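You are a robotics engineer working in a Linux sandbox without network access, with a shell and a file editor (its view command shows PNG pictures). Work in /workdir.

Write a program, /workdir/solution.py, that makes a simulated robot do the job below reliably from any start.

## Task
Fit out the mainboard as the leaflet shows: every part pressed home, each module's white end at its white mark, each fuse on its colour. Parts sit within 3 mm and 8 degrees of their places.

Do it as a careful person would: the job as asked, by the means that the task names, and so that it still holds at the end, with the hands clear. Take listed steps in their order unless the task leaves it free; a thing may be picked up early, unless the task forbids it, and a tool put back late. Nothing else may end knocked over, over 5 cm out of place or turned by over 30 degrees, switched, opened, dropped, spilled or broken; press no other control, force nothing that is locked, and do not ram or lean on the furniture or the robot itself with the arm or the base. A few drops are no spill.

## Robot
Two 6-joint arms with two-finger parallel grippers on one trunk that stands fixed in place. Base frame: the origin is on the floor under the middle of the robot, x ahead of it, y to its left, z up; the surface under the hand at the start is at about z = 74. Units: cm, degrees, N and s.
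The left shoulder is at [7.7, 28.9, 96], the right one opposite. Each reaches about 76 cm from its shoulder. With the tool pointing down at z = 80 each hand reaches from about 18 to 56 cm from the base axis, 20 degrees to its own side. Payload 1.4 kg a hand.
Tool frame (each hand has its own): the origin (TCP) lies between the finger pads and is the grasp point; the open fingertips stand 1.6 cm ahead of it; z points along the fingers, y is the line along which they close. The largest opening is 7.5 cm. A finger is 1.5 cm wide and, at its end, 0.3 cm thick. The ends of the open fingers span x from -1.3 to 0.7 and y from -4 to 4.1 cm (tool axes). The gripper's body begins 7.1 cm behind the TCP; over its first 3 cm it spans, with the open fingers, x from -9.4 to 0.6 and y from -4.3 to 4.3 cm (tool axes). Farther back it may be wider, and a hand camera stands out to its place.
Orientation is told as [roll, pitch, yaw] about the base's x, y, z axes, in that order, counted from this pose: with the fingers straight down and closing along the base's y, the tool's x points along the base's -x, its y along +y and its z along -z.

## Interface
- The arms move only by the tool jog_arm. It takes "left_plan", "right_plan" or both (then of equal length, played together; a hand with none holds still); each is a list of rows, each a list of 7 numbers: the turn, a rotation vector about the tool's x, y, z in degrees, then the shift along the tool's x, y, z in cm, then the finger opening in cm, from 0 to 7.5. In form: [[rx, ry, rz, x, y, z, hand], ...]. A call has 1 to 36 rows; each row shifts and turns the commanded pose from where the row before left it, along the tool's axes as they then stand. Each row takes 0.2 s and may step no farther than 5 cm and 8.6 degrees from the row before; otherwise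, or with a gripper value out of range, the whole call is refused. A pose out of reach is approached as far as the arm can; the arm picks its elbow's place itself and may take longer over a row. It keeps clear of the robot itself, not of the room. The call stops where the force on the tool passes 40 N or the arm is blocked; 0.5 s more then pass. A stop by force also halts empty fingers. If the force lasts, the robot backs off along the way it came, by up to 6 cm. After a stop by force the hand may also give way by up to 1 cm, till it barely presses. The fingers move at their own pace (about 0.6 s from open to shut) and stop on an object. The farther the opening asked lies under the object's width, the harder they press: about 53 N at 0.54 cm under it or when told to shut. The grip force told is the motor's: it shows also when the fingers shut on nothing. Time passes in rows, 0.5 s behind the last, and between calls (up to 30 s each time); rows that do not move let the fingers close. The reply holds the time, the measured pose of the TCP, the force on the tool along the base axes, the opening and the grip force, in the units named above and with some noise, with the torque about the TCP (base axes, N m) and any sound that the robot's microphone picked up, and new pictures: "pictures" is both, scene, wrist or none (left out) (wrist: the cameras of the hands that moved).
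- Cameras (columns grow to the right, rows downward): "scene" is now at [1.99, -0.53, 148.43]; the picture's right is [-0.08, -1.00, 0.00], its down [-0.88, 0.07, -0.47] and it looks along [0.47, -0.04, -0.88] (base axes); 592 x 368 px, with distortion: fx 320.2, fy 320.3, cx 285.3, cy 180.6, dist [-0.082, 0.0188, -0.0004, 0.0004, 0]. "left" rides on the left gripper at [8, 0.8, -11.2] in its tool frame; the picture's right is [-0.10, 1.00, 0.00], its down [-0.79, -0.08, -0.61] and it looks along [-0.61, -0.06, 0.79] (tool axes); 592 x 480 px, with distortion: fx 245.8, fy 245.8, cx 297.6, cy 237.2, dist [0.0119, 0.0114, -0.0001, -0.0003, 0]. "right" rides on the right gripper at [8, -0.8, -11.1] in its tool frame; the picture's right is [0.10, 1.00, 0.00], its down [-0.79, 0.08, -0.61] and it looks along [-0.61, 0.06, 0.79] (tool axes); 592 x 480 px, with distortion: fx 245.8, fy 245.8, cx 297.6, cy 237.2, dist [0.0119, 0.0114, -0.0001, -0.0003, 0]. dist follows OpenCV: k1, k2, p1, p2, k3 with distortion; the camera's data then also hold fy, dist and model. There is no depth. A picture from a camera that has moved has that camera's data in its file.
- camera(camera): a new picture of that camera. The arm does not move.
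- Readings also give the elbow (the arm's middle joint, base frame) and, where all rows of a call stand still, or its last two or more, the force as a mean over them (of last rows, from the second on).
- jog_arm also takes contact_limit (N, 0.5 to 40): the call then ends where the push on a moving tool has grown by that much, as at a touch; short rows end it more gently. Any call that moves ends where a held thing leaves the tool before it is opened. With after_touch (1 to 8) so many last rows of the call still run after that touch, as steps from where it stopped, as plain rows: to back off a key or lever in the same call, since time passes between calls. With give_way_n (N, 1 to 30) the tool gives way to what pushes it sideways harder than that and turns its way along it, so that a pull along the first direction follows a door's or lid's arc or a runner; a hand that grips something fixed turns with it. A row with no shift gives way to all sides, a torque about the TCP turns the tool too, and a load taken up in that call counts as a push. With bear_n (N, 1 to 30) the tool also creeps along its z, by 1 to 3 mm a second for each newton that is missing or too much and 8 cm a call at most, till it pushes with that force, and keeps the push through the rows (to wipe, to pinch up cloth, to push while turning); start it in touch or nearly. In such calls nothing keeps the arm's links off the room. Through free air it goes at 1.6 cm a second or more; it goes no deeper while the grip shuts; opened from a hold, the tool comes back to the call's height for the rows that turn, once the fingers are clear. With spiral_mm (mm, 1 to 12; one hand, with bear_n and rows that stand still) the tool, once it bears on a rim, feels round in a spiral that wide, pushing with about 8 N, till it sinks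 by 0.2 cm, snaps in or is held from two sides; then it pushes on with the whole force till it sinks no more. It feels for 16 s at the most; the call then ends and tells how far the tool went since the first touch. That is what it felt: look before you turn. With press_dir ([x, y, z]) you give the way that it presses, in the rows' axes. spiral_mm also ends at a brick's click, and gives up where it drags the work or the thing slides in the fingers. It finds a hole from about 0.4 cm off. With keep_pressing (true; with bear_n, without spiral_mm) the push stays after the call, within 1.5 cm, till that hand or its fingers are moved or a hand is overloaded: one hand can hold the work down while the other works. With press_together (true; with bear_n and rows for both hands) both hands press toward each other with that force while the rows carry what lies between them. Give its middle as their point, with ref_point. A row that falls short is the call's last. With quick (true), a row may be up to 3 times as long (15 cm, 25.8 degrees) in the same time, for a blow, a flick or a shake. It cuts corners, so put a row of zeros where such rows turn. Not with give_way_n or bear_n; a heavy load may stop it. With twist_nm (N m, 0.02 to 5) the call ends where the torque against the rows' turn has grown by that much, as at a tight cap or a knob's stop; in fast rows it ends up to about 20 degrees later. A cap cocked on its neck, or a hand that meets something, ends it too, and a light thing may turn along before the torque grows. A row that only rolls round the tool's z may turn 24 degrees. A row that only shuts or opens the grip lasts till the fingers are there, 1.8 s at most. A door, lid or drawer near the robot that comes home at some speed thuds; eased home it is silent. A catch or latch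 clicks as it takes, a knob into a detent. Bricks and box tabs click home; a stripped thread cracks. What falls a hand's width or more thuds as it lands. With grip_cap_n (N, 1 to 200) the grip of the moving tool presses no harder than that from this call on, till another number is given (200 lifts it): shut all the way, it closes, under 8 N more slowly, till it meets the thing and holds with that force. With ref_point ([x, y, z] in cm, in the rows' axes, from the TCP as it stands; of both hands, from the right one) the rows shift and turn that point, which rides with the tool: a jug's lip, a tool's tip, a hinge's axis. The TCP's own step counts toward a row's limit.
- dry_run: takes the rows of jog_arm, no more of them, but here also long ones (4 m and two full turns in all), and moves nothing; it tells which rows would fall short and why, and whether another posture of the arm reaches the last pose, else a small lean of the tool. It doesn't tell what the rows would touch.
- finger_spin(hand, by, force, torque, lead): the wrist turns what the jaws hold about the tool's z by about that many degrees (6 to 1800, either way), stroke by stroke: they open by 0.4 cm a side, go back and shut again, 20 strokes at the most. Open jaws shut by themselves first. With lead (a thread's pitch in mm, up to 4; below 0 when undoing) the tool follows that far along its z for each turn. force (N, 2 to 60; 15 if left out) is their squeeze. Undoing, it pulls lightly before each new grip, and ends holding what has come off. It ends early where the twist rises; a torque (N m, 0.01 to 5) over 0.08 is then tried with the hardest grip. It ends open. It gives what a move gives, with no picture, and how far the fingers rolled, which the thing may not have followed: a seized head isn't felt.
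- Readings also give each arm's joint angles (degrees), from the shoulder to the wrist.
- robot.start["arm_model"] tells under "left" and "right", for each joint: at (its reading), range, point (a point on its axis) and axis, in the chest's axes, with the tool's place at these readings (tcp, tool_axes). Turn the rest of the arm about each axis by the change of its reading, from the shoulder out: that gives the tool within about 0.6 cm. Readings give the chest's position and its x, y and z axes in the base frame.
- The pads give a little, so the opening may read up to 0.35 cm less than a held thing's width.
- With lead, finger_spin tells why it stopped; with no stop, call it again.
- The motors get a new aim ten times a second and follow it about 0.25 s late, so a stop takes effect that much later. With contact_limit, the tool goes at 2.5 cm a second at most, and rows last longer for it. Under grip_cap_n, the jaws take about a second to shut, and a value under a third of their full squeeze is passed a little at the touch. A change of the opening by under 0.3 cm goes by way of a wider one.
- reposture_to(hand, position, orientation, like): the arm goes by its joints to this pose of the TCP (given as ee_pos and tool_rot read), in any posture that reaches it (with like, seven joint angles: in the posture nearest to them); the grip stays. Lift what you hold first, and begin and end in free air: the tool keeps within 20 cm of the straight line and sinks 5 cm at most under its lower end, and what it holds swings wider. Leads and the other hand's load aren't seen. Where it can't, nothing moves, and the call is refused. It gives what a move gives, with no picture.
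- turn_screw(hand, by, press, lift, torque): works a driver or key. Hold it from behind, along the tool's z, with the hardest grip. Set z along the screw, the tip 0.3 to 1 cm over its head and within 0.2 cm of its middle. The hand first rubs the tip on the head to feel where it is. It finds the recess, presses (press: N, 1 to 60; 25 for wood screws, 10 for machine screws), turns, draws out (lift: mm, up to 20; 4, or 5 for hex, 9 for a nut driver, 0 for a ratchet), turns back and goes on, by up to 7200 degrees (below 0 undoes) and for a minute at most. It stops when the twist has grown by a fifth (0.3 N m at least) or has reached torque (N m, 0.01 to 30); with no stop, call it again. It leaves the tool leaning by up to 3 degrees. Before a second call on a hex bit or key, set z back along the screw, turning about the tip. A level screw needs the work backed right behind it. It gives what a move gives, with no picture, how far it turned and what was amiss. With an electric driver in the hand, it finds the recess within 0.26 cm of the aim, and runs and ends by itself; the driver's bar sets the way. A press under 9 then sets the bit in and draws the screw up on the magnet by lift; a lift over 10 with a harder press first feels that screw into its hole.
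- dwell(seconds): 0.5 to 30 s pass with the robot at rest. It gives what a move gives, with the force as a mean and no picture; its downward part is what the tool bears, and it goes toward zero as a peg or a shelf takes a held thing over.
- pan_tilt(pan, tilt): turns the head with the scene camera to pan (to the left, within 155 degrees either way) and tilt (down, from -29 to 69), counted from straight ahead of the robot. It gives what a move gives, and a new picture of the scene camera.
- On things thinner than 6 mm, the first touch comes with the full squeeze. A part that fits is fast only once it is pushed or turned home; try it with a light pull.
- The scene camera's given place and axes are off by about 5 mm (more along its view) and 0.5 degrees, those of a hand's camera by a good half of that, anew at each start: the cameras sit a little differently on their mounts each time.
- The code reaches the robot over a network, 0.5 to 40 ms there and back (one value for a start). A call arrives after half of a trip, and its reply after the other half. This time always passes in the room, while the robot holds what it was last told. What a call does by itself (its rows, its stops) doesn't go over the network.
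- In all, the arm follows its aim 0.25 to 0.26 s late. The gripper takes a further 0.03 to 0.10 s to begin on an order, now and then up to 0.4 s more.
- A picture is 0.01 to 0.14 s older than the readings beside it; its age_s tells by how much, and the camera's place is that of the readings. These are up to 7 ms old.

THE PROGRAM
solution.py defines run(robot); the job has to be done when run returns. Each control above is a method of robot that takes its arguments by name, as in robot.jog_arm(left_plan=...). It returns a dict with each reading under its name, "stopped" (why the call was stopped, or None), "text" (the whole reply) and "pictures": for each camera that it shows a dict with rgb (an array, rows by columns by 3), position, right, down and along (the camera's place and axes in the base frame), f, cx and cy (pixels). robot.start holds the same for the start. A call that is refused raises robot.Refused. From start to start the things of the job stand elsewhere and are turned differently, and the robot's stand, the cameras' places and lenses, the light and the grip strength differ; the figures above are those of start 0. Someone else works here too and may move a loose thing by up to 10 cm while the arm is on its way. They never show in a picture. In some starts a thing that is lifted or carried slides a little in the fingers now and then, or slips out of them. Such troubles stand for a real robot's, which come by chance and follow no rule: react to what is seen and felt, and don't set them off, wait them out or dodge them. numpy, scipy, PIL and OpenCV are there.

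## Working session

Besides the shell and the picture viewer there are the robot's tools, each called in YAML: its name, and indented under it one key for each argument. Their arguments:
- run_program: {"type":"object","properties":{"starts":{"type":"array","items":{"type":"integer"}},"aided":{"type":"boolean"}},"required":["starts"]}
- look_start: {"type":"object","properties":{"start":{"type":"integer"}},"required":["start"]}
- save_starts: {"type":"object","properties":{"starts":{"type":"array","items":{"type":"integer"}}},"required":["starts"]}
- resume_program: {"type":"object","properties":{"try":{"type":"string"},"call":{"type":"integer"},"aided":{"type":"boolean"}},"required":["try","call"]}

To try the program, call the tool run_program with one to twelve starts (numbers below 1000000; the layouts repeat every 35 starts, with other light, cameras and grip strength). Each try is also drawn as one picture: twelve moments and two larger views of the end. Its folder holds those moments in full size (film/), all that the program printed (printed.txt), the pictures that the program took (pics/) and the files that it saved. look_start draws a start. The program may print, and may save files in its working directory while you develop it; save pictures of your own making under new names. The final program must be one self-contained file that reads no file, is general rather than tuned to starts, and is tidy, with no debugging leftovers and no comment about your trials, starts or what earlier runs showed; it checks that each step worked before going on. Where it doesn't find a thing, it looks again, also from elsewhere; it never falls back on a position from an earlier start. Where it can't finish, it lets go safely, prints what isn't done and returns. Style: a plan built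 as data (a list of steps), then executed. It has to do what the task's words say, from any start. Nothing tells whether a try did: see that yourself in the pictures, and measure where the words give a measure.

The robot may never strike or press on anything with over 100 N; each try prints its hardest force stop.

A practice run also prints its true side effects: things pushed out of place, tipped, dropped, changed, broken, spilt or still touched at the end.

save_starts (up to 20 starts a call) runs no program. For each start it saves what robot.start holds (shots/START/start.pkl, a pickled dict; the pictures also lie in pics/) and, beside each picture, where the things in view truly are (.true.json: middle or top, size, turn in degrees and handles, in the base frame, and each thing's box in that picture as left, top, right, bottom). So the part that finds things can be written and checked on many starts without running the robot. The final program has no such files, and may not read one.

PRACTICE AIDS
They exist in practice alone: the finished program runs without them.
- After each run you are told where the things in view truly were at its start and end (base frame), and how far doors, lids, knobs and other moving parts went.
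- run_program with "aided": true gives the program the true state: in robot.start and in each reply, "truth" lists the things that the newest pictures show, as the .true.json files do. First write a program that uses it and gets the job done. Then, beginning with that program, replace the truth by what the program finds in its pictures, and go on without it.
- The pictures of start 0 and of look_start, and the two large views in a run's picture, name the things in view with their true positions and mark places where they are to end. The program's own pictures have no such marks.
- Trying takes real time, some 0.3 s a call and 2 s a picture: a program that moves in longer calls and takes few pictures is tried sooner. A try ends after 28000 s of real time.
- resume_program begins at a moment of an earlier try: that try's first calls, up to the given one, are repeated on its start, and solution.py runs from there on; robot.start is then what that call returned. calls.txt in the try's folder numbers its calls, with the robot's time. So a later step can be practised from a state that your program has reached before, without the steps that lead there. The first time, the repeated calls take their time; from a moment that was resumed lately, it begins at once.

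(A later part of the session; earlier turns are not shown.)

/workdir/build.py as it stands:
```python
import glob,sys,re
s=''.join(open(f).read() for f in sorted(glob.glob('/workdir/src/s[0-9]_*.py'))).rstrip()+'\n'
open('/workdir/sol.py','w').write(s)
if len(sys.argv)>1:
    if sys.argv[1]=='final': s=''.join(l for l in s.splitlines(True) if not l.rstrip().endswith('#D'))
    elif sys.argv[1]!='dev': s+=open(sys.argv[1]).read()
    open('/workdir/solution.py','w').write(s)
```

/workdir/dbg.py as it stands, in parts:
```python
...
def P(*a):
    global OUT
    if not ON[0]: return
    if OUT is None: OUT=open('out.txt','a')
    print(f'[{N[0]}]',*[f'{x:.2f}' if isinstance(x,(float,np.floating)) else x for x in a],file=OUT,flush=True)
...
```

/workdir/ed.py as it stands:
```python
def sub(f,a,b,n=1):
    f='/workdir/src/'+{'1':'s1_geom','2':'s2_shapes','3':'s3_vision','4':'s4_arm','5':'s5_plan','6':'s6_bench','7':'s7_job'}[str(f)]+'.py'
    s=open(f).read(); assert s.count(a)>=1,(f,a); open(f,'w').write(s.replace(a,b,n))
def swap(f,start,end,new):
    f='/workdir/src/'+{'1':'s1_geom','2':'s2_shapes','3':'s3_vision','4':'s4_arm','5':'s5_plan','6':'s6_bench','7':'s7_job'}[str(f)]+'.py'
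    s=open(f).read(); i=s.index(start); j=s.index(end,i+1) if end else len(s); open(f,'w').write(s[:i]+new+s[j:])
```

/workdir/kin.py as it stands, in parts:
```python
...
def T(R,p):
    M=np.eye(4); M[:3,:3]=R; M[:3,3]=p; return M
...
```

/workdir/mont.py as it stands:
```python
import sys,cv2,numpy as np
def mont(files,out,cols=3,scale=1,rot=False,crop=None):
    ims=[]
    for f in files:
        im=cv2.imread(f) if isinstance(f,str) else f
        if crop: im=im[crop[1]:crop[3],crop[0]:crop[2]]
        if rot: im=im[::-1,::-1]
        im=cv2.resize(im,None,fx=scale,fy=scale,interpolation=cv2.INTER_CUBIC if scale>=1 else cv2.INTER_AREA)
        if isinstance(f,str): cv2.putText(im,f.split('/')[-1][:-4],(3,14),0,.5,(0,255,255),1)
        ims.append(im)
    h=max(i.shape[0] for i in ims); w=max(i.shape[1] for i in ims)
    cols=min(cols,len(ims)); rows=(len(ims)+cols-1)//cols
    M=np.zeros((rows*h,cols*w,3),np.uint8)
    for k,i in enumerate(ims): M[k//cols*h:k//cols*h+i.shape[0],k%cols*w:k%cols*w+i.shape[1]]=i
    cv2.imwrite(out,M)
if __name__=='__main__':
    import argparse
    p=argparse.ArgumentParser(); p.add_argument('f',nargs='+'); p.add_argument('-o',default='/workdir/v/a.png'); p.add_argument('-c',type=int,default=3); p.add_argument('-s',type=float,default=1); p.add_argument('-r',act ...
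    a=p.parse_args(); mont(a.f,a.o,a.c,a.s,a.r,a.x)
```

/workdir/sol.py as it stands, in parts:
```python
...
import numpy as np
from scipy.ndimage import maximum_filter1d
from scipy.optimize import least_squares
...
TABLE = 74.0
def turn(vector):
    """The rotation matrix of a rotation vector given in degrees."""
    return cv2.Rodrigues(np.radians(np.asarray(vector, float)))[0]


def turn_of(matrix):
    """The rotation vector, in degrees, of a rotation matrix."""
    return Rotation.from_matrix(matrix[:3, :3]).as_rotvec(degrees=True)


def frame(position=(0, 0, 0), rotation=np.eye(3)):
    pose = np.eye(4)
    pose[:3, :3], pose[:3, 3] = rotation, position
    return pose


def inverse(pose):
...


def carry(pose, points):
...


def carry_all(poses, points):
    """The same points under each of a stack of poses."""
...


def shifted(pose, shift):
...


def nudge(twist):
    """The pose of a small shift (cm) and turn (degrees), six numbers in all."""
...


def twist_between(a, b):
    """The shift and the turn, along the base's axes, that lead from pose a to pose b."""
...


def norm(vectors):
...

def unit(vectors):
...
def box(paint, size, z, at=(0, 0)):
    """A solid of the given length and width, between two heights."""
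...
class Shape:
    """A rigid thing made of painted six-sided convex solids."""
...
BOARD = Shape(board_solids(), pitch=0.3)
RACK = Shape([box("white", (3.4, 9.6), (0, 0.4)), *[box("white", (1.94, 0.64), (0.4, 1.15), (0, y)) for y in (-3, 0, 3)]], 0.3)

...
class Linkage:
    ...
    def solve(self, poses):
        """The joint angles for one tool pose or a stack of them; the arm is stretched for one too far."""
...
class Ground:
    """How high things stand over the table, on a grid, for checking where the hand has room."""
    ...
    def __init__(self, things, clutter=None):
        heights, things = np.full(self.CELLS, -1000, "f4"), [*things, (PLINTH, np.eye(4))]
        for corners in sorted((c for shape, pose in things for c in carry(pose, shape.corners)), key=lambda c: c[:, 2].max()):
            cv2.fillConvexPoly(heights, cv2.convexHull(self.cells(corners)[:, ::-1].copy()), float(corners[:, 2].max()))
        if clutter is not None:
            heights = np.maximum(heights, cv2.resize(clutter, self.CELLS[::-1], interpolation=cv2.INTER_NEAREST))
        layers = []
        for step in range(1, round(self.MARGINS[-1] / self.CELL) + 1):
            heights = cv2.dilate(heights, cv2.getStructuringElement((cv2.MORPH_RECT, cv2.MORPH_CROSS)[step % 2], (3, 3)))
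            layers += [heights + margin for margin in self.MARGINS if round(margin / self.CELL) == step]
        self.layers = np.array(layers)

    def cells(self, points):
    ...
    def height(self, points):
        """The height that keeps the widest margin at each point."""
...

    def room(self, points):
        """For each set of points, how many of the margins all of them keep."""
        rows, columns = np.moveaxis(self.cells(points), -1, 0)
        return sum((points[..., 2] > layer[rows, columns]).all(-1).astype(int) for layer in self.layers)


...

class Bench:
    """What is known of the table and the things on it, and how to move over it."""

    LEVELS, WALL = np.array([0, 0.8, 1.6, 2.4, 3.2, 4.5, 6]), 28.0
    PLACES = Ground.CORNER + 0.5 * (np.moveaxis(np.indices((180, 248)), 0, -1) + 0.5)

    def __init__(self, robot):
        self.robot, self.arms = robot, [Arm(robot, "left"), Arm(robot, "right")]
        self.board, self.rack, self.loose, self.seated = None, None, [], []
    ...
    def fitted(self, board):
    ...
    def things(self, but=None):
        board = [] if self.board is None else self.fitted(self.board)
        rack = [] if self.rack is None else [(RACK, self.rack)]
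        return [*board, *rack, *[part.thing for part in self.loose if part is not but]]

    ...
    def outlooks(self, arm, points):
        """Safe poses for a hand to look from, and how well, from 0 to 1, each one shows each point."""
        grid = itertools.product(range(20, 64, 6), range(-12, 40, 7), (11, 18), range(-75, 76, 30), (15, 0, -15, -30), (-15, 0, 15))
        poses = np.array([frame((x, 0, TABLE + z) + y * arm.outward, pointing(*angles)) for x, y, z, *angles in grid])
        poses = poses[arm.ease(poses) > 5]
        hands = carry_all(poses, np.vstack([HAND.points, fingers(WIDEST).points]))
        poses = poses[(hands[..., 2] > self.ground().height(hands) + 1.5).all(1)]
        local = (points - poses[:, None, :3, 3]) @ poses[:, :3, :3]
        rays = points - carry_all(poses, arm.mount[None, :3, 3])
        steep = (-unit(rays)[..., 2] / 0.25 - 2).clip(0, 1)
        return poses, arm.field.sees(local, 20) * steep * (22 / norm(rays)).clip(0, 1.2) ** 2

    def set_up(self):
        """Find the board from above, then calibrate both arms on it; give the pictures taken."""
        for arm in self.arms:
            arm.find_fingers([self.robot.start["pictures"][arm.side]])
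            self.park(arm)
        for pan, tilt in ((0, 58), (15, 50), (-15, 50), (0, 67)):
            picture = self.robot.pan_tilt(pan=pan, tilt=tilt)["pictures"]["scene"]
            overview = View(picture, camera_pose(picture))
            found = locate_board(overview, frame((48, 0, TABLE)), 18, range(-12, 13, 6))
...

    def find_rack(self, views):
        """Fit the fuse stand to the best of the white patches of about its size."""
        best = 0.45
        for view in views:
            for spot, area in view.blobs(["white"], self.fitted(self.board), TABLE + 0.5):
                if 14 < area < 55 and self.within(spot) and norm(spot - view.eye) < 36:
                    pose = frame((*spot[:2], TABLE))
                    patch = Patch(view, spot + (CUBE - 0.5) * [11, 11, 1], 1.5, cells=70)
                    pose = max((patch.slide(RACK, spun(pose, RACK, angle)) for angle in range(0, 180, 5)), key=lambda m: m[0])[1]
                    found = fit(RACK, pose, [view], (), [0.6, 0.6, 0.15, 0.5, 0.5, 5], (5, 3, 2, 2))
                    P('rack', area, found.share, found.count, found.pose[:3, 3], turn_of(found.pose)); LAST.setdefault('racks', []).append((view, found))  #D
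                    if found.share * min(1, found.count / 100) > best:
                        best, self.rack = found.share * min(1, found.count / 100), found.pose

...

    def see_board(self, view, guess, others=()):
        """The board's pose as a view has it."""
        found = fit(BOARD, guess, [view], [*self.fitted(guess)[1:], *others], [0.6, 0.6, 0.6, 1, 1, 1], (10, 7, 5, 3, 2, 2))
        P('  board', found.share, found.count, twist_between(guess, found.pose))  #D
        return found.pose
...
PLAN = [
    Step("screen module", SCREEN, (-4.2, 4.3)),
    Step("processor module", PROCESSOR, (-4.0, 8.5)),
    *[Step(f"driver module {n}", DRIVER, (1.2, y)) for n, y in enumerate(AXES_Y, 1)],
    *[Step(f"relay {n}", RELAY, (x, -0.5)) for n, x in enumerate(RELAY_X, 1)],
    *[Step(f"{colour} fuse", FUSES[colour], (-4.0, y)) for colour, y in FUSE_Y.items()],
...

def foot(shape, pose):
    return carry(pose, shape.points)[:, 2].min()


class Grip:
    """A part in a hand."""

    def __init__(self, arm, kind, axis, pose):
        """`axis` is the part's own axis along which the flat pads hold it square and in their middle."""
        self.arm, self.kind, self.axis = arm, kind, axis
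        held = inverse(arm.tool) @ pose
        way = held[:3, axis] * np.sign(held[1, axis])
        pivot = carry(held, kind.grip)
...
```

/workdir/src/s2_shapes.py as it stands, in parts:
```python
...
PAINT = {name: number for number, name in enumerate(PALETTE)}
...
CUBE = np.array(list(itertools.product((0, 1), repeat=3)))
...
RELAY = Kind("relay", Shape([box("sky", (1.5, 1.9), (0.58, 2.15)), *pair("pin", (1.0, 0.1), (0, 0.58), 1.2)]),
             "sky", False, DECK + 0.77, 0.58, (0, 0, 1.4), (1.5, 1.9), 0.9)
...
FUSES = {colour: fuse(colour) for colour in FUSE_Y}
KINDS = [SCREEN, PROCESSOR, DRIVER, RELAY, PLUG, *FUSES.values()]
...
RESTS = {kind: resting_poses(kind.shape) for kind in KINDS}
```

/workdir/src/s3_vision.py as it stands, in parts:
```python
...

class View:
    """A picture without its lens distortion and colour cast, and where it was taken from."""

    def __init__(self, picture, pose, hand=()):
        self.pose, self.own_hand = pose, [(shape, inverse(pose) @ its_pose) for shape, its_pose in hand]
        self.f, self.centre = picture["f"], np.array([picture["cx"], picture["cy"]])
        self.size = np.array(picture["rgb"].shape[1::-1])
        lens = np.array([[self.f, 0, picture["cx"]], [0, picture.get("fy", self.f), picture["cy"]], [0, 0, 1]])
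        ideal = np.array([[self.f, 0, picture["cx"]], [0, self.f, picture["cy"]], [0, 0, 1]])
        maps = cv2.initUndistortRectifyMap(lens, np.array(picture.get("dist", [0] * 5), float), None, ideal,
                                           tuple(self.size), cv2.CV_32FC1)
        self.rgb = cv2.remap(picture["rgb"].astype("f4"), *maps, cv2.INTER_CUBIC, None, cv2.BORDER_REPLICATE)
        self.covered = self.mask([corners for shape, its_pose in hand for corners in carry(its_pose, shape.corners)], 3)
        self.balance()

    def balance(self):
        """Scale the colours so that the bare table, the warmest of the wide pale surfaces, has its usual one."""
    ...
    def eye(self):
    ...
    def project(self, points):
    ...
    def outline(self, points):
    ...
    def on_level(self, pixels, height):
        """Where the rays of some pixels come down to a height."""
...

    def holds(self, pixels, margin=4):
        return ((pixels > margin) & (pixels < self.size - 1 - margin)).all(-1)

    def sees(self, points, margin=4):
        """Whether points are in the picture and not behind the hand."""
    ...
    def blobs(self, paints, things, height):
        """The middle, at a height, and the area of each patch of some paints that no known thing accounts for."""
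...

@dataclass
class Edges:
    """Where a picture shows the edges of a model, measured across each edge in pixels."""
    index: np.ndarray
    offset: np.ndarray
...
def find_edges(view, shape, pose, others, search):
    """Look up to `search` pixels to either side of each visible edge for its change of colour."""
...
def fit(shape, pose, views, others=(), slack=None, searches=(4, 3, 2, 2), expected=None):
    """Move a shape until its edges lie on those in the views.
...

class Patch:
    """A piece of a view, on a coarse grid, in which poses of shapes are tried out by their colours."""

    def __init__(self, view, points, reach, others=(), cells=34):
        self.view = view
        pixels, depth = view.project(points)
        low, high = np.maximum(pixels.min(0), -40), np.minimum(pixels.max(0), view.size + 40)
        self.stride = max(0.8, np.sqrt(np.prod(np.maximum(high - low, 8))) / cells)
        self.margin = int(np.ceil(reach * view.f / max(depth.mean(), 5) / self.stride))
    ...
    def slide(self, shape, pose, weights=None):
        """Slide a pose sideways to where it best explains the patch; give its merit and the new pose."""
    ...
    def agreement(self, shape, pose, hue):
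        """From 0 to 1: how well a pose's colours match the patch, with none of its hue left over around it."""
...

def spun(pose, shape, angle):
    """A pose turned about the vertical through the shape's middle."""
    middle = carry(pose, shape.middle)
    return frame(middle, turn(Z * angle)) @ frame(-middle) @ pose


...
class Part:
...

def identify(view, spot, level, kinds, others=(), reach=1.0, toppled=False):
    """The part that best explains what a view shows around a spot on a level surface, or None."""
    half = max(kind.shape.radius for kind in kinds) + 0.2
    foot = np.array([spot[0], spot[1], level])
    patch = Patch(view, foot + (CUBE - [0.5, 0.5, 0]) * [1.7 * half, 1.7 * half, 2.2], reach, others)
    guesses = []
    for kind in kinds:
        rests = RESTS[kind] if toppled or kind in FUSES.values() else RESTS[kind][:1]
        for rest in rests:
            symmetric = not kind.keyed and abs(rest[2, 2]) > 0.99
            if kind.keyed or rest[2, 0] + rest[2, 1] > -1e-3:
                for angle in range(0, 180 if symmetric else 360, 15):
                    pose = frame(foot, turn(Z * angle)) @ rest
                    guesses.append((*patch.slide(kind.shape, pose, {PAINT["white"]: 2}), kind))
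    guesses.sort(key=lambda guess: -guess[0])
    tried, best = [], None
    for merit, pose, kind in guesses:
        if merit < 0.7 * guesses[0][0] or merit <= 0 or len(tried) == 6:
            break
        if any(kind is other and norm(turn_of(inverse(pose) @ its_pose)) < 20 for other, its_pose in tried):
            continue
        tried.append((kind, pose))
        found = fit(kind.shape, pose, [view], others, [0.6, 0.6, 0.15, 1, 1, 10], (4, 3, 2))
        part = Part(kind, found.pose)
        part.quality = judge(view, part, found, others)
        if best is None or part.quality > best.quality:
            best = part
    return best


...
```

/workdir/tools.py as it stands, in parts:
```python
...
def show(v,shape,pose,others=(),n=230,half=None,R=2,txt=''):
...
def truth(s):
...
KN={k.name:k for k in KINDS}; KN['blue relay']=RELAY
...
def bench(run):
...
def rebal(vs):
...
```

View /workdir/v/a.png

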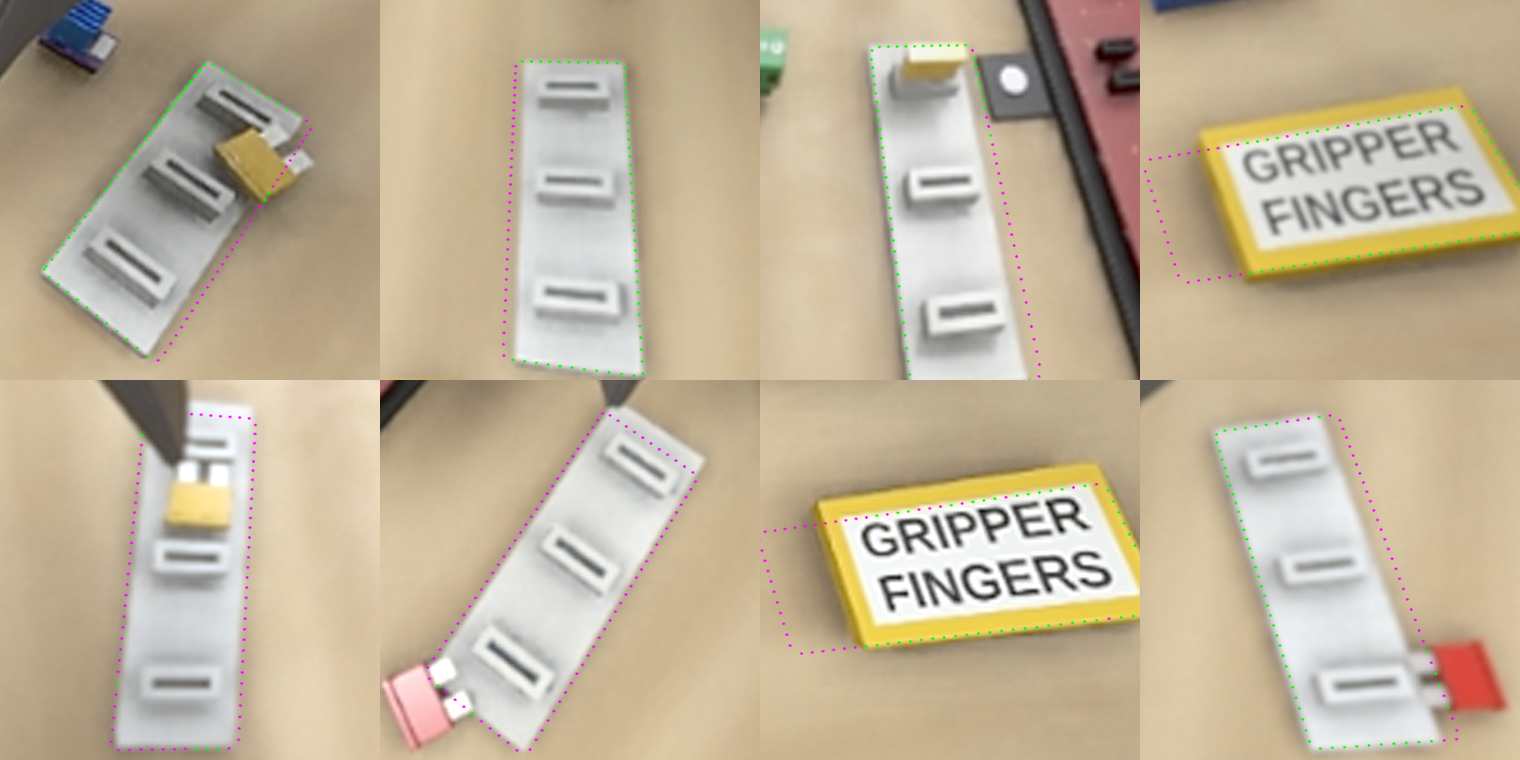

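```bash
cd /workdir; cat > refit.py <<'E'
from tools import *
def refit(p,mk,obs,fixed=(),its=8,pitch=.13,search=(2,2),w0=100):
    """obs: [view,pose,others,slack,expected,colour]"""
    keys=[k for k in p if k not in fixed]
    S=lambda p,c:Shape(mk(type('o',(),dict(p,c=c))),pitch)
    for it in range(its):
        H=np.eye(len(keys))*w0; g=np.zeros(len(keys)); qs=[]; cache={}
        for o in obs:
            v,pose,oth,slack,exp,col=o
            if col not in cache:
                sh=S(p,col); dP=[]
                for k in keys:
                    s2=S({**p,k:p[k]+1e-6},col); dP.append((s2.edge_points-sh.edge_points)/1e-6 if len(s2.edge_points)==len(sh.edge_points) else sh.edge_points*0)
                cache[col]=sh,np.array(dP)
            sh,dP=cache[col]
            f=fit(sh,pose,[v],oth,slack,search if it<its//2 else (2,2),exp); o[1]=f.pose; qs.append(f.share)
            e=find_edges(v,sh,f.pose,oth,search[0] if it<its//2 else 2); w=e.weight/(1+(e.offset/(search[0]/2 if it<its//2 else .5))**2); Jp=np.einsum('kij,ij->ik',dP[:,e.index],e.slopes[:,:3]); Jc=e.slopes
            ax=np.kron(np.eye(2),f.pose[:3,:3]); sl=np.asarray(slack,float); sl=np.diag(sl**2) if sl.ndim==1 else sl
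            pr=np.zeros((7,7)); pr[:6,:6]=ax.T@np.linalg.inv(sl)@ax*.36; pr[6,6]=10
            c=frame(sh.middle); pull=pr@np.r_[twist_between(f.pose@c,exp@c)@ax,0]
            A=np.linalg.inv(Jc.T@(Jc*w[:,None])+pr); B=Jp.T@(Jc*w[:,None])
            H+=Jp.T@(Jp*w[:,None])-B@A@B.T; g+=Jp.T@(w*e.offset)-B@A@(Jc.T@(w*e.offset)+pull)
        for k,d in zip(keys,np.linalg.solve(H,g)): p[k]+=d
    print(len(obs),np.mean(qs).round(2),{k:round(float(v),3) for k,v in p.items()})
    return S(p,obs[0][5])
E
cat > y1.py <<'E'
from refit import *
import dbg,glob
p=dict(W=3.,L=9.4,h=.4,sp=3.2,top=1.2,sl=1.45,sw=.16)
mk=lambda g:[box('white',(g.W,g.L),(0,g.h)),*[box('white',(1.94,.64),(g.h,g.top),(0,k*g.sp)) for k in(-1,0,1)],*[box('black',(g.sl,g.sw),(g.top,g.top+.01),(0,k*g.sp)) for k in (-1,0,1)]]
obs=[]
for r in sorted(glob.glob('runs/02[34]_*')):
    job,views,more=bench(r[5:]); dbg.LAST['racks']=[]; job.find_rack(views[1:]+more)
    obs+=[[v,f.pose,(),[.5,.5,.15,.3,.3,3],f.pose,None] for v,f in dbg.LAST['racks'] if abs(f.pose[1,3]-job.board[1,3])<16 and f.pose[0,3]<job.board[0,3]]
sh=refit(p,mk,obs,its=10,pitch=.2,search=(4,3,2))
obs.sort(key=lambda o:norm(o[0].eye-o[1][:3,3])); mont([show(o[0],sh,o[1],n=380,half=5.5*o[0].f/o[0].project(o[1][:3,3])[1]) for o in obs[:4]],'v/a.png',4)
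E
python3 y1.py
```

```text
89 0.88 {'W': 3.174, 'L': 10.018, 'h': 0.0, 'sp': 3.42, 'top': 0.787, 'sl': 1.568, 'sw': 0.254}
```

View /workdir/v/a.png

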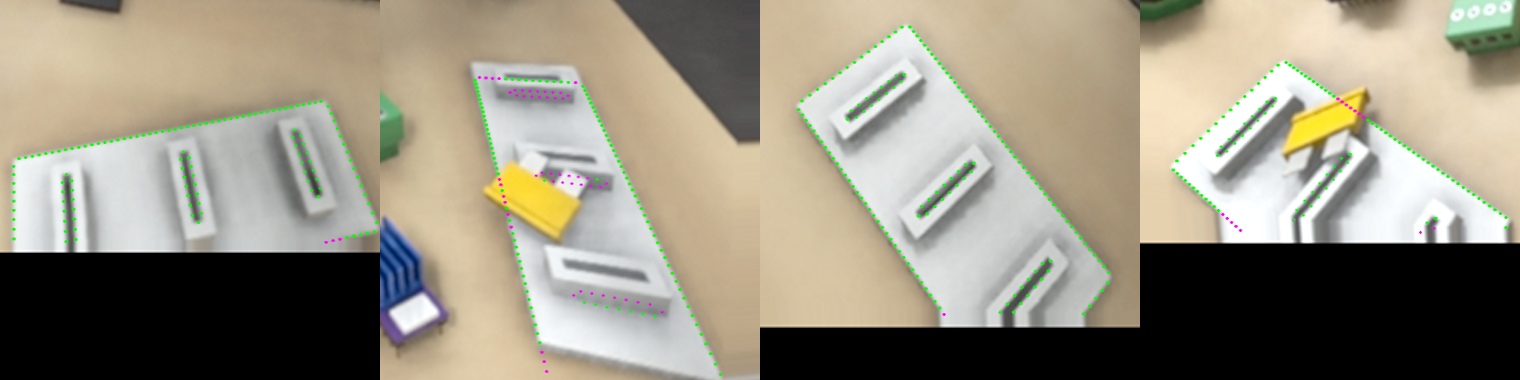

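```bash
cd /workdir; sed -i 's/(0,g.h)),\*/(.3,g.h)),*/; s/sh=refit(p,mk,obs,/sh=refit(p,mk,obs,("h","top"),/' y1.py; python3 y1.py; cat > /tmp/e.py <<'E'
from ed import *
swap(2,'RACK = Shape(','\n\n\n@dataclass','''RACK_Y = (-3.35, 0.0, 3.35)
RACK = Shape([box("white", (3.12, 9.85), (0.25, 0.4)), *[box("white", (1.94, 0.64), (0.4, 1.19), (0, y)) for y in RACK_Y],
              *[box("black", (1.55, 0.24), (1.19, 1.2), (0, y)) for y in RACK_Y]], pitch=0.25)''')
sub(3,'''        self.balance()
''','''        self.covered |= ~self.holds(np.dstack(maps), 0)
        self.balance()
''')
E
python3 /dev/stdin < /tmp/e.py
```

```text
89 0.87 {'W': 3.115, 'L': 9.852, 'h': 0.4, 'sp': 3.367, 'top': 1.2, 'sl': 1.548, 'sw': 0.25}
```

```bash
cd /workdir; grep -c "RACK_Y\|np.dstack(maps)" src/s2_shapes.py src/s3_vision.py; python3 - <<'E'
from ed import *
sub(1,'from scipy.ndimage','from scipy.linalg import block_diag\nfrom scipy.ndimage')
swap(3,'@dataclass\nclass Fit','class Patch','''@dataclass
class Fit:
    pose: np.ndarray
    share: float  # of the edge points in sight, the share that lies on an edge of the picture
    count: int
    shifts: np.ndarray  # how far from the pose each view has the shape


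def fit(shape, pose, views, others=(), slack=None, searches=(4, 3, 2, 2), shifts=None):
    """Move a shape until its edges lie on those in the views.

    `slack` is the covariance (or the six deviations) of a twist about the shape's middle, along
    the base's axes, by which it may plausibly move.  Views that disagree a little on where things
    are each get a shift of their own, starting from the given `shifts`.
    """
    slack = np.array([2, 2, 2, 10, 10, 10.0]) if slack is None else np.asarray(slack, float)
    slack = np.diag(slack ** 2) if slack.ndim == 1 else slack
    centre, drift = frame(shape.middle), 1e-4 if shifts is None else 0.25
    expected, shifts = pose @ centre, np.zeros((len(views), 3)) if shifts is None else shifts
    for search in searches:
        found = [find_edges(view, shape, shifted(pose, shift), others, search) for view, shift in zip(views, shifts)]
        offset, weight, slopes = (np.concatenate([getattr(e, k) for e in found]) for k in ("offset", "weight", "slopes"))
        slopes = np.c_[slopes, block_diag(*[e.slopes[:, :3] @ pose[:3, :3].T for e in found])]
        axes = np.kron(np.eye(2), pose[:3, :3])
        prior = block_diag(axes.T @ np.linalg.inv(slack) @ axes, 1 / 0.2 ** 2, np.eye(shifts.size) / drift ** 2)
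        pull = prior @ np.r_[twist_between(pose @ centre, expected) @ axes, 0, -shifts.ravel()]
        step = np.zeros(len(prior))
        for scale in np.maximum(search / np.array([1.5, 2, 3, 4, 5, 6, 6]), 0.4):
            trust = weight / (1 + ((offset - slopes @ step) / scale) ** 2) / (1.5 * scale) ** 2
            step = np.linalg.solve(slopes.T @ (slopes * trust[:, None]) + prior, slopes.T @ (trust * offset) + pull)
        pose, shifts = pose @ centre @ nudge(step) @ inverse(centre), shifts + step[7:].reshape(-1, 3)
    good = (weight > 0) & (np.abs(offset - slopes @ step) < 0.7)
    return Fit(pose, good.sum() / max(len(good), 1), good.sum(), shifts)


''')
swap(3,'def identify(',None,'''def around(shape, pose, margin):
    """The corners of a box that holds a shape with some margin."""
    return carry(pose, shape.middle + (shape.high - shape.low + 2 * margin) * (CUBE - 0.5))


def judge(view, kind, pose, others=()):
    """From 0 to 1: how well a part at a pose agrees with a view in its edges and in its colours."""
    edges = find_edges(view, kind.shape, pose, others, 2)
    good = ((edges.weight > 0) & (abs(edges.offset) < 0.8)).sum()
    colours = Patch(view, around(kind.shape, pose, 0.5), 0.01, others, 44).agreement(kind.shape, pose, kind.hue)
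    return float(np.sqrt(colours * good / max(len(edges.index), 18)))


def attitudes(kind, toppled, leaning):
    """Poses over the origin in which a part may be found, on the bare table or leaning on something."""
    rests = RESTS[kind] if toppled or kind in FUSES.values() else RESTS[kind][:1]
    rests = [rest for rest in rests if kind.keyed or rest[2, 0] + rest[2, 1] > -1e-3]
    leans = [turn(24 * turn(Z * angle)[0]) for angle in range(0, 360, 60)] if leaning else []
    rests = [*rests, *[np.eye(4)] * (leaning and kind in FUSES.values()), *[frame(rotation=lean) @ rest for lean in leans for rest in rests]]
    return [frame(-Z * foot(kind.shape, rest), turn(Z * angle)) @ rest for rest in rests
            for angle in range(0, 180 if not kind.keyed and abs(rest[2, 2]) > 0.99 else 360, 15)]


def identify(views, spot, guesses, others, leaning=False):
    """The part that best explains what some views, the best one first, show at a spot; or None.

    The guesses are pairs of a kind and a pose over the origin, which stands for the spot.
    """
    half = max(kind.shape.radius for kind, _ in guesses) + 0.2
    patch = Patch(views[0], spot + (CUBE - [0.5, 0.5, 0]) * [1.7 * half, 1.7 * half, 2.2], 1.3, others)
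    ranked = sorted(((*patch.slide(kind.shape, shifted(pose, spot), {PAINT["white"]: 2}), kind) for kind, pose in guesses),
                    key=lambda guess: -guess[0])
    slack, tried, parts = [0.6, 0.6, 0.6, 12, 12, 12] if leaning else [0.6, 0.6, 0.15, 1, 1, 10], [], []
    for merit, pose, kind in ranked:
        if merit <= 0.65 * max(ranked[0][0], 0) or len(tried) == (14 if leaning else 7):
            break
        if not any(kind is other and norm(turn_of(inverse(pose) @ its_pose)) < 20 for other, its_pose in tried):
            tried.append((kind, pose))
            pose = fit(kind.shape, pose, views[:1], others, slack, (4, 3, 2)).pose
            parts.append(Part(kind, pose, judge(views[0], kind, pose, others)))
    parts.sort(key=lambda part: -part.quality)
    if len(views) > 1:
        parts = [triangulate(views, part, others, slack) for part in parts[:4] if part.quality > 0.8 * parts[0].quality]
    return max(parts, key=lambda part: part.quality, default=None)


def triangulate(views, part, others, slack):
    """Fit a part that was found in one view to several."""
    shape = part.kind.shape
    places = np.array([carry(Patch(view, around(shape, part.pose, 0.2), 1.2, others).slide(shape, part.pose)[1], shape.middle)
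                       for view in views])
    rays = unit(places - [view.eye for view in views])
    across = np.eye(3) - rays[:, :, None] * rays[:, None]
    misses = across @ (places - part.middle)[..., None]
    move = np.linalg.solve(across.sum(0) + np.diag(0.25 / np.array(slack[:3])) ** 2, misses.sum(0))[:, 0]
    found = fit(shape, shifted(part.pose, move), views, others, slack, (3, 3, 2, 2), misses[..., 0] - across @ move)
    qualities = [judge(view, part.kind, shifted(found.pose, shift), others) for view, shift in zip(views, found.shifts)]
    return Part(part.kind, found.pose, np.mean(sorted(qualities)[-max(2, len(views) - 1):]))
''')
sub(3,'def spun(','''def foot(shape, pose):
    return carry(pose, shape.points)[:, 2].min()


def spun(''')
sub(3,'''    def holds(self''','''    def merit(self, points):
        """How well points show: 1 from 22 cm and steeply above, less from farther and flatter."""
        return plainness(points - self.eye) * self.sees(points, 12)

    def holds(self''')
sub(3,'class View:','''def plainness(rays):
    return (-unit(rays)[..., 2] / 0.25 - 2).clip(0, 1) * (22 / norm(rays)).clip(0, 1.2) ** 2


class View:''')
swap(7,'def foot(','class Grip','')
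swap(6,'        rays = points - carry_all(poses, arm.mount','    def set_up','''        return poses, arm.field.sees(local, 20) * plainness(points - carry_all(poses, arm.mount[None, :3, 3]))

''')
swap(6,'    def find_rack(','    def see_board','''    def find_rack(self, views, region):
        """Fit the fuse stand to the best of the white patches of about its size."""
        found = []
        for view in views:
            for spot, area in view.blobs(["white"], self.fitted(self.board), TABLE + 0.5):
                if 14 < area < 55 and region[cell(spot)] and view.merit(spot) > 0.25:
                    pose, patch = frame((*spot[:2], TABLE)), Patch(view, spot + (CUBE - 0.5) * [11, 11, 1], 1.5, cells=80)
                    tries = [patch.slide(RACK, spun(pose, RACK, angle), {PAINT["black"]: 4}) for angle in range(0, 180, 6)]
                    rack = fit(RACK, max(tries, key=lambda m: m[0])[1], [view], (), [0.6, 0.6, 0.15, 0.5, 0.5, 5], (5, 3, 2, 2))
                    found.append((rack.share * min(1, rack.count / 120) * patch.agreement(RACK, rack.pose, "white"), rack.pose))
        P('racks', np.array([q for q, _ in found]), [pose[:2, 3].round(1).tolist() for q, pose in found if q > .4][:3]); LAST['racks'] = found  #D
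        best, pose = max(found, key=lambda rack: rack[0], default=(0, None))
        self.rack = pose if best > 0.4 else self.rack

    def find_parts(self, views, region, wanted, awry):
        """Add the parts that explain coloured patches, up to the wanted number of each kind.

        With `awry` they may also be toppled, or lie on the fuse stand or the board.
        """
        seeds, tried = [], []
        for hues in (("blue", "sky"), ("green",), ("red",), ("yellow",)):
            kinds = [kind for kind in KINDS if kind.hue in hues and wanted.count(kind) > self.count(kind) * awry]
            for view in views if kinds else []:
                things = self.things() if not awry else self.things_in(view)
                seeds += [(view.merit(spot) * min(area, 1.5), view, spot, kinds) for spot, area in view.blobs(hues, things, TABLE + 1)
                          if 0.3 < area < 10 and region[cell(spot)] and view.merit(spot) > 0.3]
        supports = Ground([*self.fitted(self.board), *self.stand()])
        for _, view, spot, kinds in sorted(seeds, key=lambda seed: -seed[0]):
            pixel = view.project(spot)[0]
            if (any(part.kind.hue in [kind.hue for kind in kinds] and cv2.pointPolygonTest(view.outline(around(*part.thing, 0.3)), pixel, False) > 0 for part in self.loose)
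                    or sum(its_kinds is kinds and norm(spot - its_spot) < 2 for its_spot, its_kinds in tried) >= 2):
                continue
            tried.append((spot, kinds))
            leaning, level = awry and supports.height(spot) > TABLE, supports.level(spot) if awry else TABLE
            middle = view.on_level(pixel, level + 0.7)
            witnesses = sorted((other for other in views if other is not view), key=lambda other: -other.merit(around(RELAY.shape, frame(middle - Z), 0.3)).mean())
            witnesses = [other for other in witnesses[:3] if other.merit(middle) > 0.2]
            guesses = [(kind, pose) for kind in kinds for pose in attitudes(kind, awry, leaning)]
            part = identify([view, *witnesses], middle - 0.7 * Z, guesses, self.things(), leaning)
            P('seed', spot[:2], len(guesses), len(witnesses), part and (part.kind.name, part.middle, round(part.quality, 2))); LAST.setdefault('found', []).append((view, part, self.things()))  #D
            if part and part.quality > 0.6 and all(norm(part.middle - other.middle) > 1.2 for other in self.loose):
                self.loose.append(part)
        self.loose.sort(key=lambda part: -part.quality)
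        self.loose = [part for n, part in enumerate(self.loose) if [other.kind for other in self.loose[:n]].count(part.kind) < wanted.count(part.kind)]

    def count(self, kind):
        return sum(part.kind is kind for part in self.loose)

    def stand(self):
        return [] if self.rack is None else [(RACK, self.rack)]

    def things_in(self, view):
        """The known things, with the board where a view has it."""
        return [*self.fitted(self.see_board(view, self.board)), *self.stand(), *[part.thing for part in self.loose]]

''')
sub(6,'''        rack = [] if self.rack is None else [(RACK, self.rack)]
        return [*board, *rack,''','''        return [*board, *self.stand(),''')
sub(6,'class Bench:','''def cell(spot):
    """The index of the place nearest to a spot."""
    return tuple(((spot[:2] - Ground.CORNER) // 0.5).clip(0, np.array(Bench.PLACES.shape[:2]) - 1).astype(int))


class Bench:''')
sub(5,'''        layers = []
''','''        self.tops, layers = heights, []
''')
sub(5,'''    def room(self''','''    def level(self, spot):
        """The middling height of the surface around a spot."""
        row, column = self.cells(spot)
        return max(TABLE, float(np.median(self.tops[max(row - 8, 0):row + 9, max(column - 8, 0):column + 9])))

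    def room(self''')
E
python3 build.py; cat > y1.py <<'E'
from tools import *
import dbg,glob,sys,sol
from multiprocessing import Pool
W=[s.kind for s in PLAN]
def one(r):
    job,views,more=bench(r[5:]); vs=views[1:]+more; rebal(vs); region=job.extent&(norm(job.PLACES-job.board[:2,3])<33); dbg.LAST['found']=[]
    t=time.time(); job.find_rack(vs,region); t1=time.time(); job.find_parts(vs,region,W,False); t2=time.time(); n=len(job.loose); job.find_parts(vs,region,W,True); t3=time.time()
    T=truth(int(r.split('start')[1])%35); o=f'{r} {t1-t:.0f} {t2-t1:.0f} {t3-t2:.0f}s n {n} {len(job.loose)} rack {np.sort([q for q,_ in dbg.LAST["racks"]])[::-1][[0,-1]]}\n  '; ims=[]
    for p in job.loose:
        t=min(T,key=lambda t:norm(p.middle-t['centre'])); d=p.middle-t['centre']; tilt=np.degrees(np.arccos(p.pose[2,2]))
        dy=(np.degrees(np.arctan2(p.pose[1,0],p.pose[0,0]))-t['yaw']-90+180)%360-180
        if not p.kind.keyed: dy=(dy+90)%180-90
        bad=KN[t['name']] is not p.kind or norm(d)>1.3 or abs(dy)>5 or abs(tilt-t['tilt'])>4
        o+=f'{p.kind.name[:2]}{p.quality*100:.0f}'+(f'[{t["name"][:4]} d{d.round(1)} dy{dy:.0f} tilt{tilt:.0f}/{t["tilt"]}]' if bad and norm(d)<2.5 else '?' if bad else '')+' '
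    rej=[(v,p,oth) for v,p,oth in dbg.LAST['found'] if p and not any(p is q for q in job.loose)]
    o+='\n   rej '+' '.join(f'{p.kind.name[:2]}{p.quality*100:.0f}'+('*' if min(norm(p.middle-t['centre']) for t in T)<1.5 else '') for v,p,oth in rej)
    ims=[show(v,p.kind.shape,p.pose,oth,n=150,txt=f'{r[-2:]} {p.quality:.2f}') for v,p,oth in dbg.LAST['found'] if p and (p.quality<.75 if any(p is q for q in job.loose) else p.quality>.5)]
    return o,ims
R=sorted(glob.glob('runs/02[34]_*')); R=[r for r in R if len(sys.argv)<2 or r.split('start')[1] in sys.argv[1:]]
out=Pool(2).map(one,R)
for o,_ in out: print(o)
mont([i for _,ims in out for i in ims][:60],'v/a.png',10)
E
OMP_NUM_THREADS=1 python3 y1.py
```

```text
src/s2_shapes.py:3
src/s3_vision.py:1multiprocessing.pool.RemoteTraceback: 
"""
Traceback (most recent call last):
  File "/workdir/y1.py", line 7, in one
    t=time.time(); job.find_rack(vs,region); t1=time.time(); job.find_parts(vs,region,W,False); t2=time.time(); n=len(job.loose); job.find_parts(vs,region,W,True); t3=time.time()
                                                                                                                                  ~~~~~~~~~~~~~~^^^^^^^^^^^^^^^^^^
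  File "/workdir/sol.py", line 1198, in find_parts
    guesses = [(kind, pose) for kind in kinds for pose in attitudes(kind, awry, leaning)]
                                                          ~~~~~~~~~^^^^^^^^^^^^^^^^^^^^^
  File "/workdir/sol.py", line 581, in attitudes
    rests = [*rests, *[np.eye(4)] * (leaning and kind in FUSES.values()), *[frame(rotation=lean) @ rest for lean in leans for rest in rests]]
                      ~~~~~~~~~~~~^~~~~~~~~~~~~~~~~~~~~~~~~~~~~~~~~~~~~~
TypeError: can't multiply sequence by non-int of type 'numpy.bool'
"""

The above exception was the direct cause of the following exception:

Traceback (most recent call last):
  File "/workdir/y1.py", line 20, in <module>
    out=Pool(2).map(one,R)
TypeError: can't multiply sequence by non-int of type 'numpy.bool'
```

```bash
cd /workdir; python3 - <<'E'
from ed import *
sub(3,'''    leans = [turn(24 * turn(Z * angle)[0]) for angle in range(0, 360, 60)] if leaning else []
    rests = [*rests, *[np.eye(4)] * (leaning and kind in FUSES.values()), *[frame(rotation=lean) @ rest for lean in leans for rest in rests]]
''','''    if leaning:
        rests += [frame(rotation=turn(24 * turn(Z * angle)[0])) @ rest for angle in range(0, 360, 60) for rest in rests]
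        rests += [np.eye(4)] if kind in FUSES.values() else []
''')
E
python3 build.py; wc -l src/*.py | tail -8; OMP_NUM_THREADS=1 python3 y1.py 2>&1 | tail -30
```

```text
   82 src/s1_geom.py
  175 src/s2_shapes.py
  364 src/s3_vision.py
  237 src/s4_arm.py
  145 src/s5_plan.py
  218 src/s6_bench.py
  232 src/s7_job.py
 1453 total
runs/023_start12 2 61 7s n 16 16 rack [0.88 0.02]
  re94 bl94 re93 re89 pr83 te82? te81 sc80 dr80 dr79 te79 dr79 te78 ye74[yell d[ 0.2 -0.1 -0.7] dy9 tilt85/111] dr73 dr73 
   rej re46 re50 re47 re51 re51 re48 pr52 te50 bl65 re50 re52 re51 re45 re47 ye58 re40 re42 ye50 te50 re45 re47 re35 re67 pr53 re55 re56 ye68 pr31 re55 re38 re40 dr57 ye47 ye53 re51 re35 re21 dr53 re63 pr24 re56 te59 re60 re14 te34 bl57 re40 re50 pr37 re45 sc27 re54 re56 re54 re33 re46 bl35 re60 re39 re17 re45 ye38 re53 pr33 re47 ye24 re31 re32 re34 re41 re41 re44 re44 re28 pr31 ye25 te54 te54 te59 te34
runs/023_start25 3 42 0s n 17 17 rack [0.98 0.03]
  bl95 re94[blue d[ 0.4  1.2 -0.4] dy2 tilt0/0] pr91[proc d[-0.5  1.6 -0.4] dy1 tilt2/0] re89 re89 dr81 te81 te80 te80? te79 ye79 te78 dr78 sc77[scre d[-0.8  1.8  0. ] dy1 tilt0/0] dr74[driv d[-0.7  1.4  0. ] dy2 tilt1/0] dr73[driv d[-1.   1.4  0. ] dy1 tilt1/0] dr64 
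   rej re52 re48 re58 ye40 re44 re60 re54 re49 re57 re60 re52 re52 re46 pr45 re49 re45 re49 ye54 re46 te58 re60 ye62 re47 pr49 re39 re48 re53 re57 re52 re46 ye54 re61 re43 re55 re57 re52 re61 re55 re49 re46 re54 re48 te50 re47 re57 re57 re51 re54 re54 re43
runs/024_start11 2 45 10s n 16 16 rack [0.86 0.05]
  re95 bl93 re92 pr87 te84? te81 sc80 te79 te77 dr76 dr74 dr74 te74 dr72 dr67 ye66[yell d[-0.6 -0.2 -0.2] dy6 tilt88/0] 
   rej te45 ye40 re56 re43 re44 ye42 re41 pr50 te44 re38 pr55 re36 re40 ye54 re47 re47 re57 re51 re51 re53 re52 re47 re60 re41 re47 re47 pr51 re49 re46 re43 re36 re44 re50 re48 re49 re48 re47 re38 re32 re40 re25 re39 re34 re65 re36 re53 re35* re38 re44 re45* re36* re41* re34* re39* re42
runs/024_start13 2 37 0s n 17 17 rack [0.88 0.08]
  bl94 re94 re91 re90 pr90 ye84[yell d[-0.2  0.2 -0.5] dy1 tilt85/113] te80 te80 dr78 sc78 dr78 te77 te76? dr75 te73 dr71 dr69 
   rej ye48 pr47 re54 re55 re57 re48 re42 re52 re41 re49 pr52 re64 ye53 re31 te54 re59 te58 re55 re64 re60 re48 ye50 re53 re44 re45 re47 re58 re54 re50 re42 re49 re54 re37 re47 re42 re52 re25 re34 re41 re60
runs/024_start2 2 38 0s n 17 17 rack [0.89 0.19]
  re95 pr93[proc d[-0.3  1.5 -0.2] dy1 tilt2/0] bl93 re90 re88 ye84 te82[term d[ 0.4  1.2 -0.3] dy1 tilt0/0] te81? te81 sc80[scre d[-0.3  1.5 -0. ] dy1 tilt1/0] dr77 dr76[driv d[-0.5  1.3  0.2] dy1 tilt1/0] dr76 te74 te74 dr71 dr71 
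   rej pr50 ye56 re57 re44 ye46 re44 ye55 pr53 re47 re57 re48 te50 re35 re47 ye48 te47 re71 re57 re43 ye56 re64 re48 re52 re36 re54 re40 re45 re59 re43 re38 re55 re50 re57 re52 re42 re56 re53 re54 re39 re0 re41 re49 re53 re51 re45 re54 re37
runs/024_start20 1 32 0s n 17 17 rack [0.96 0.08]
  bl94 re92 pr91 re89 te83 te81? te80 re80[red  d[-0.9 -0.6 -0.4] dy2 tilt86/107] sc78 dr76 ye76 te75 te74 dr74 dr72 dr72 dr71 
   rej ye58 pr53 ye54 pr48 re54 ye59 re33 re39 te49 re53 re49 re33 te52 re45 ye49 re54 ye47 re48 re34 re50 re65 re53 re59 bl56 re53 re42 re47 re52 re40 re40 re58 re41 re54 re47 re43 re56 re48 re51 re42 re42 re44 re55
runs/024_start22 2 44 0s n 17 17 rack [0.96 0.05]
  re96 bl94 re92 te84 sc82 ye81 te80 te78? pr78 re78[red  d[-0.1  0.2 -0.1] dy50 tilt85/81] te78 te77 dr76 dr76 dr76 dr75 dr71 
   rej pr49 ye52 re59 re56 ye56 re64 re49 re65 re47 re49 re42 re62 re52 re52 pr47 re56 re54 re55 re50 re50 re59 re37 te55 re63 re54 re44 re48 re49 re61 re63 re32 re0 re60 re55 re37 re46 re43 re47 re38 re44 re60 re25 re53 re52
runs/024_start4 2 40 0s n 17 17 rack [0.98 0.18]
  re94 bl93 re92 re85[red  d[-0.3  0.2 -0.3] dy-0 tilt86/96] sc80 ye80 te78 te77 dr76 te76 te75? dr75 pr75 dr74 te74 dr73 dr73 
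   rej pr39 ye49 ye43 re48 te59 ye53 bl52 re55 re45 re52 re53 re50 re44 re52 re41 re45 re51 re45 re51 re47 te66 re51 re54 re46 re47 re53 ye44 re50 re57 re45 re43 re46 re56 re32 re39 re53 re35 re54 re51 re53 re62 re54 re51 re51 re55 re44 re53 re62 re57 re42
```

```bash
cd /workdir; ls -la v/a.png | cut -c24-
```

```text
t 1808980 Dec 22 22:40 v/a.png
```

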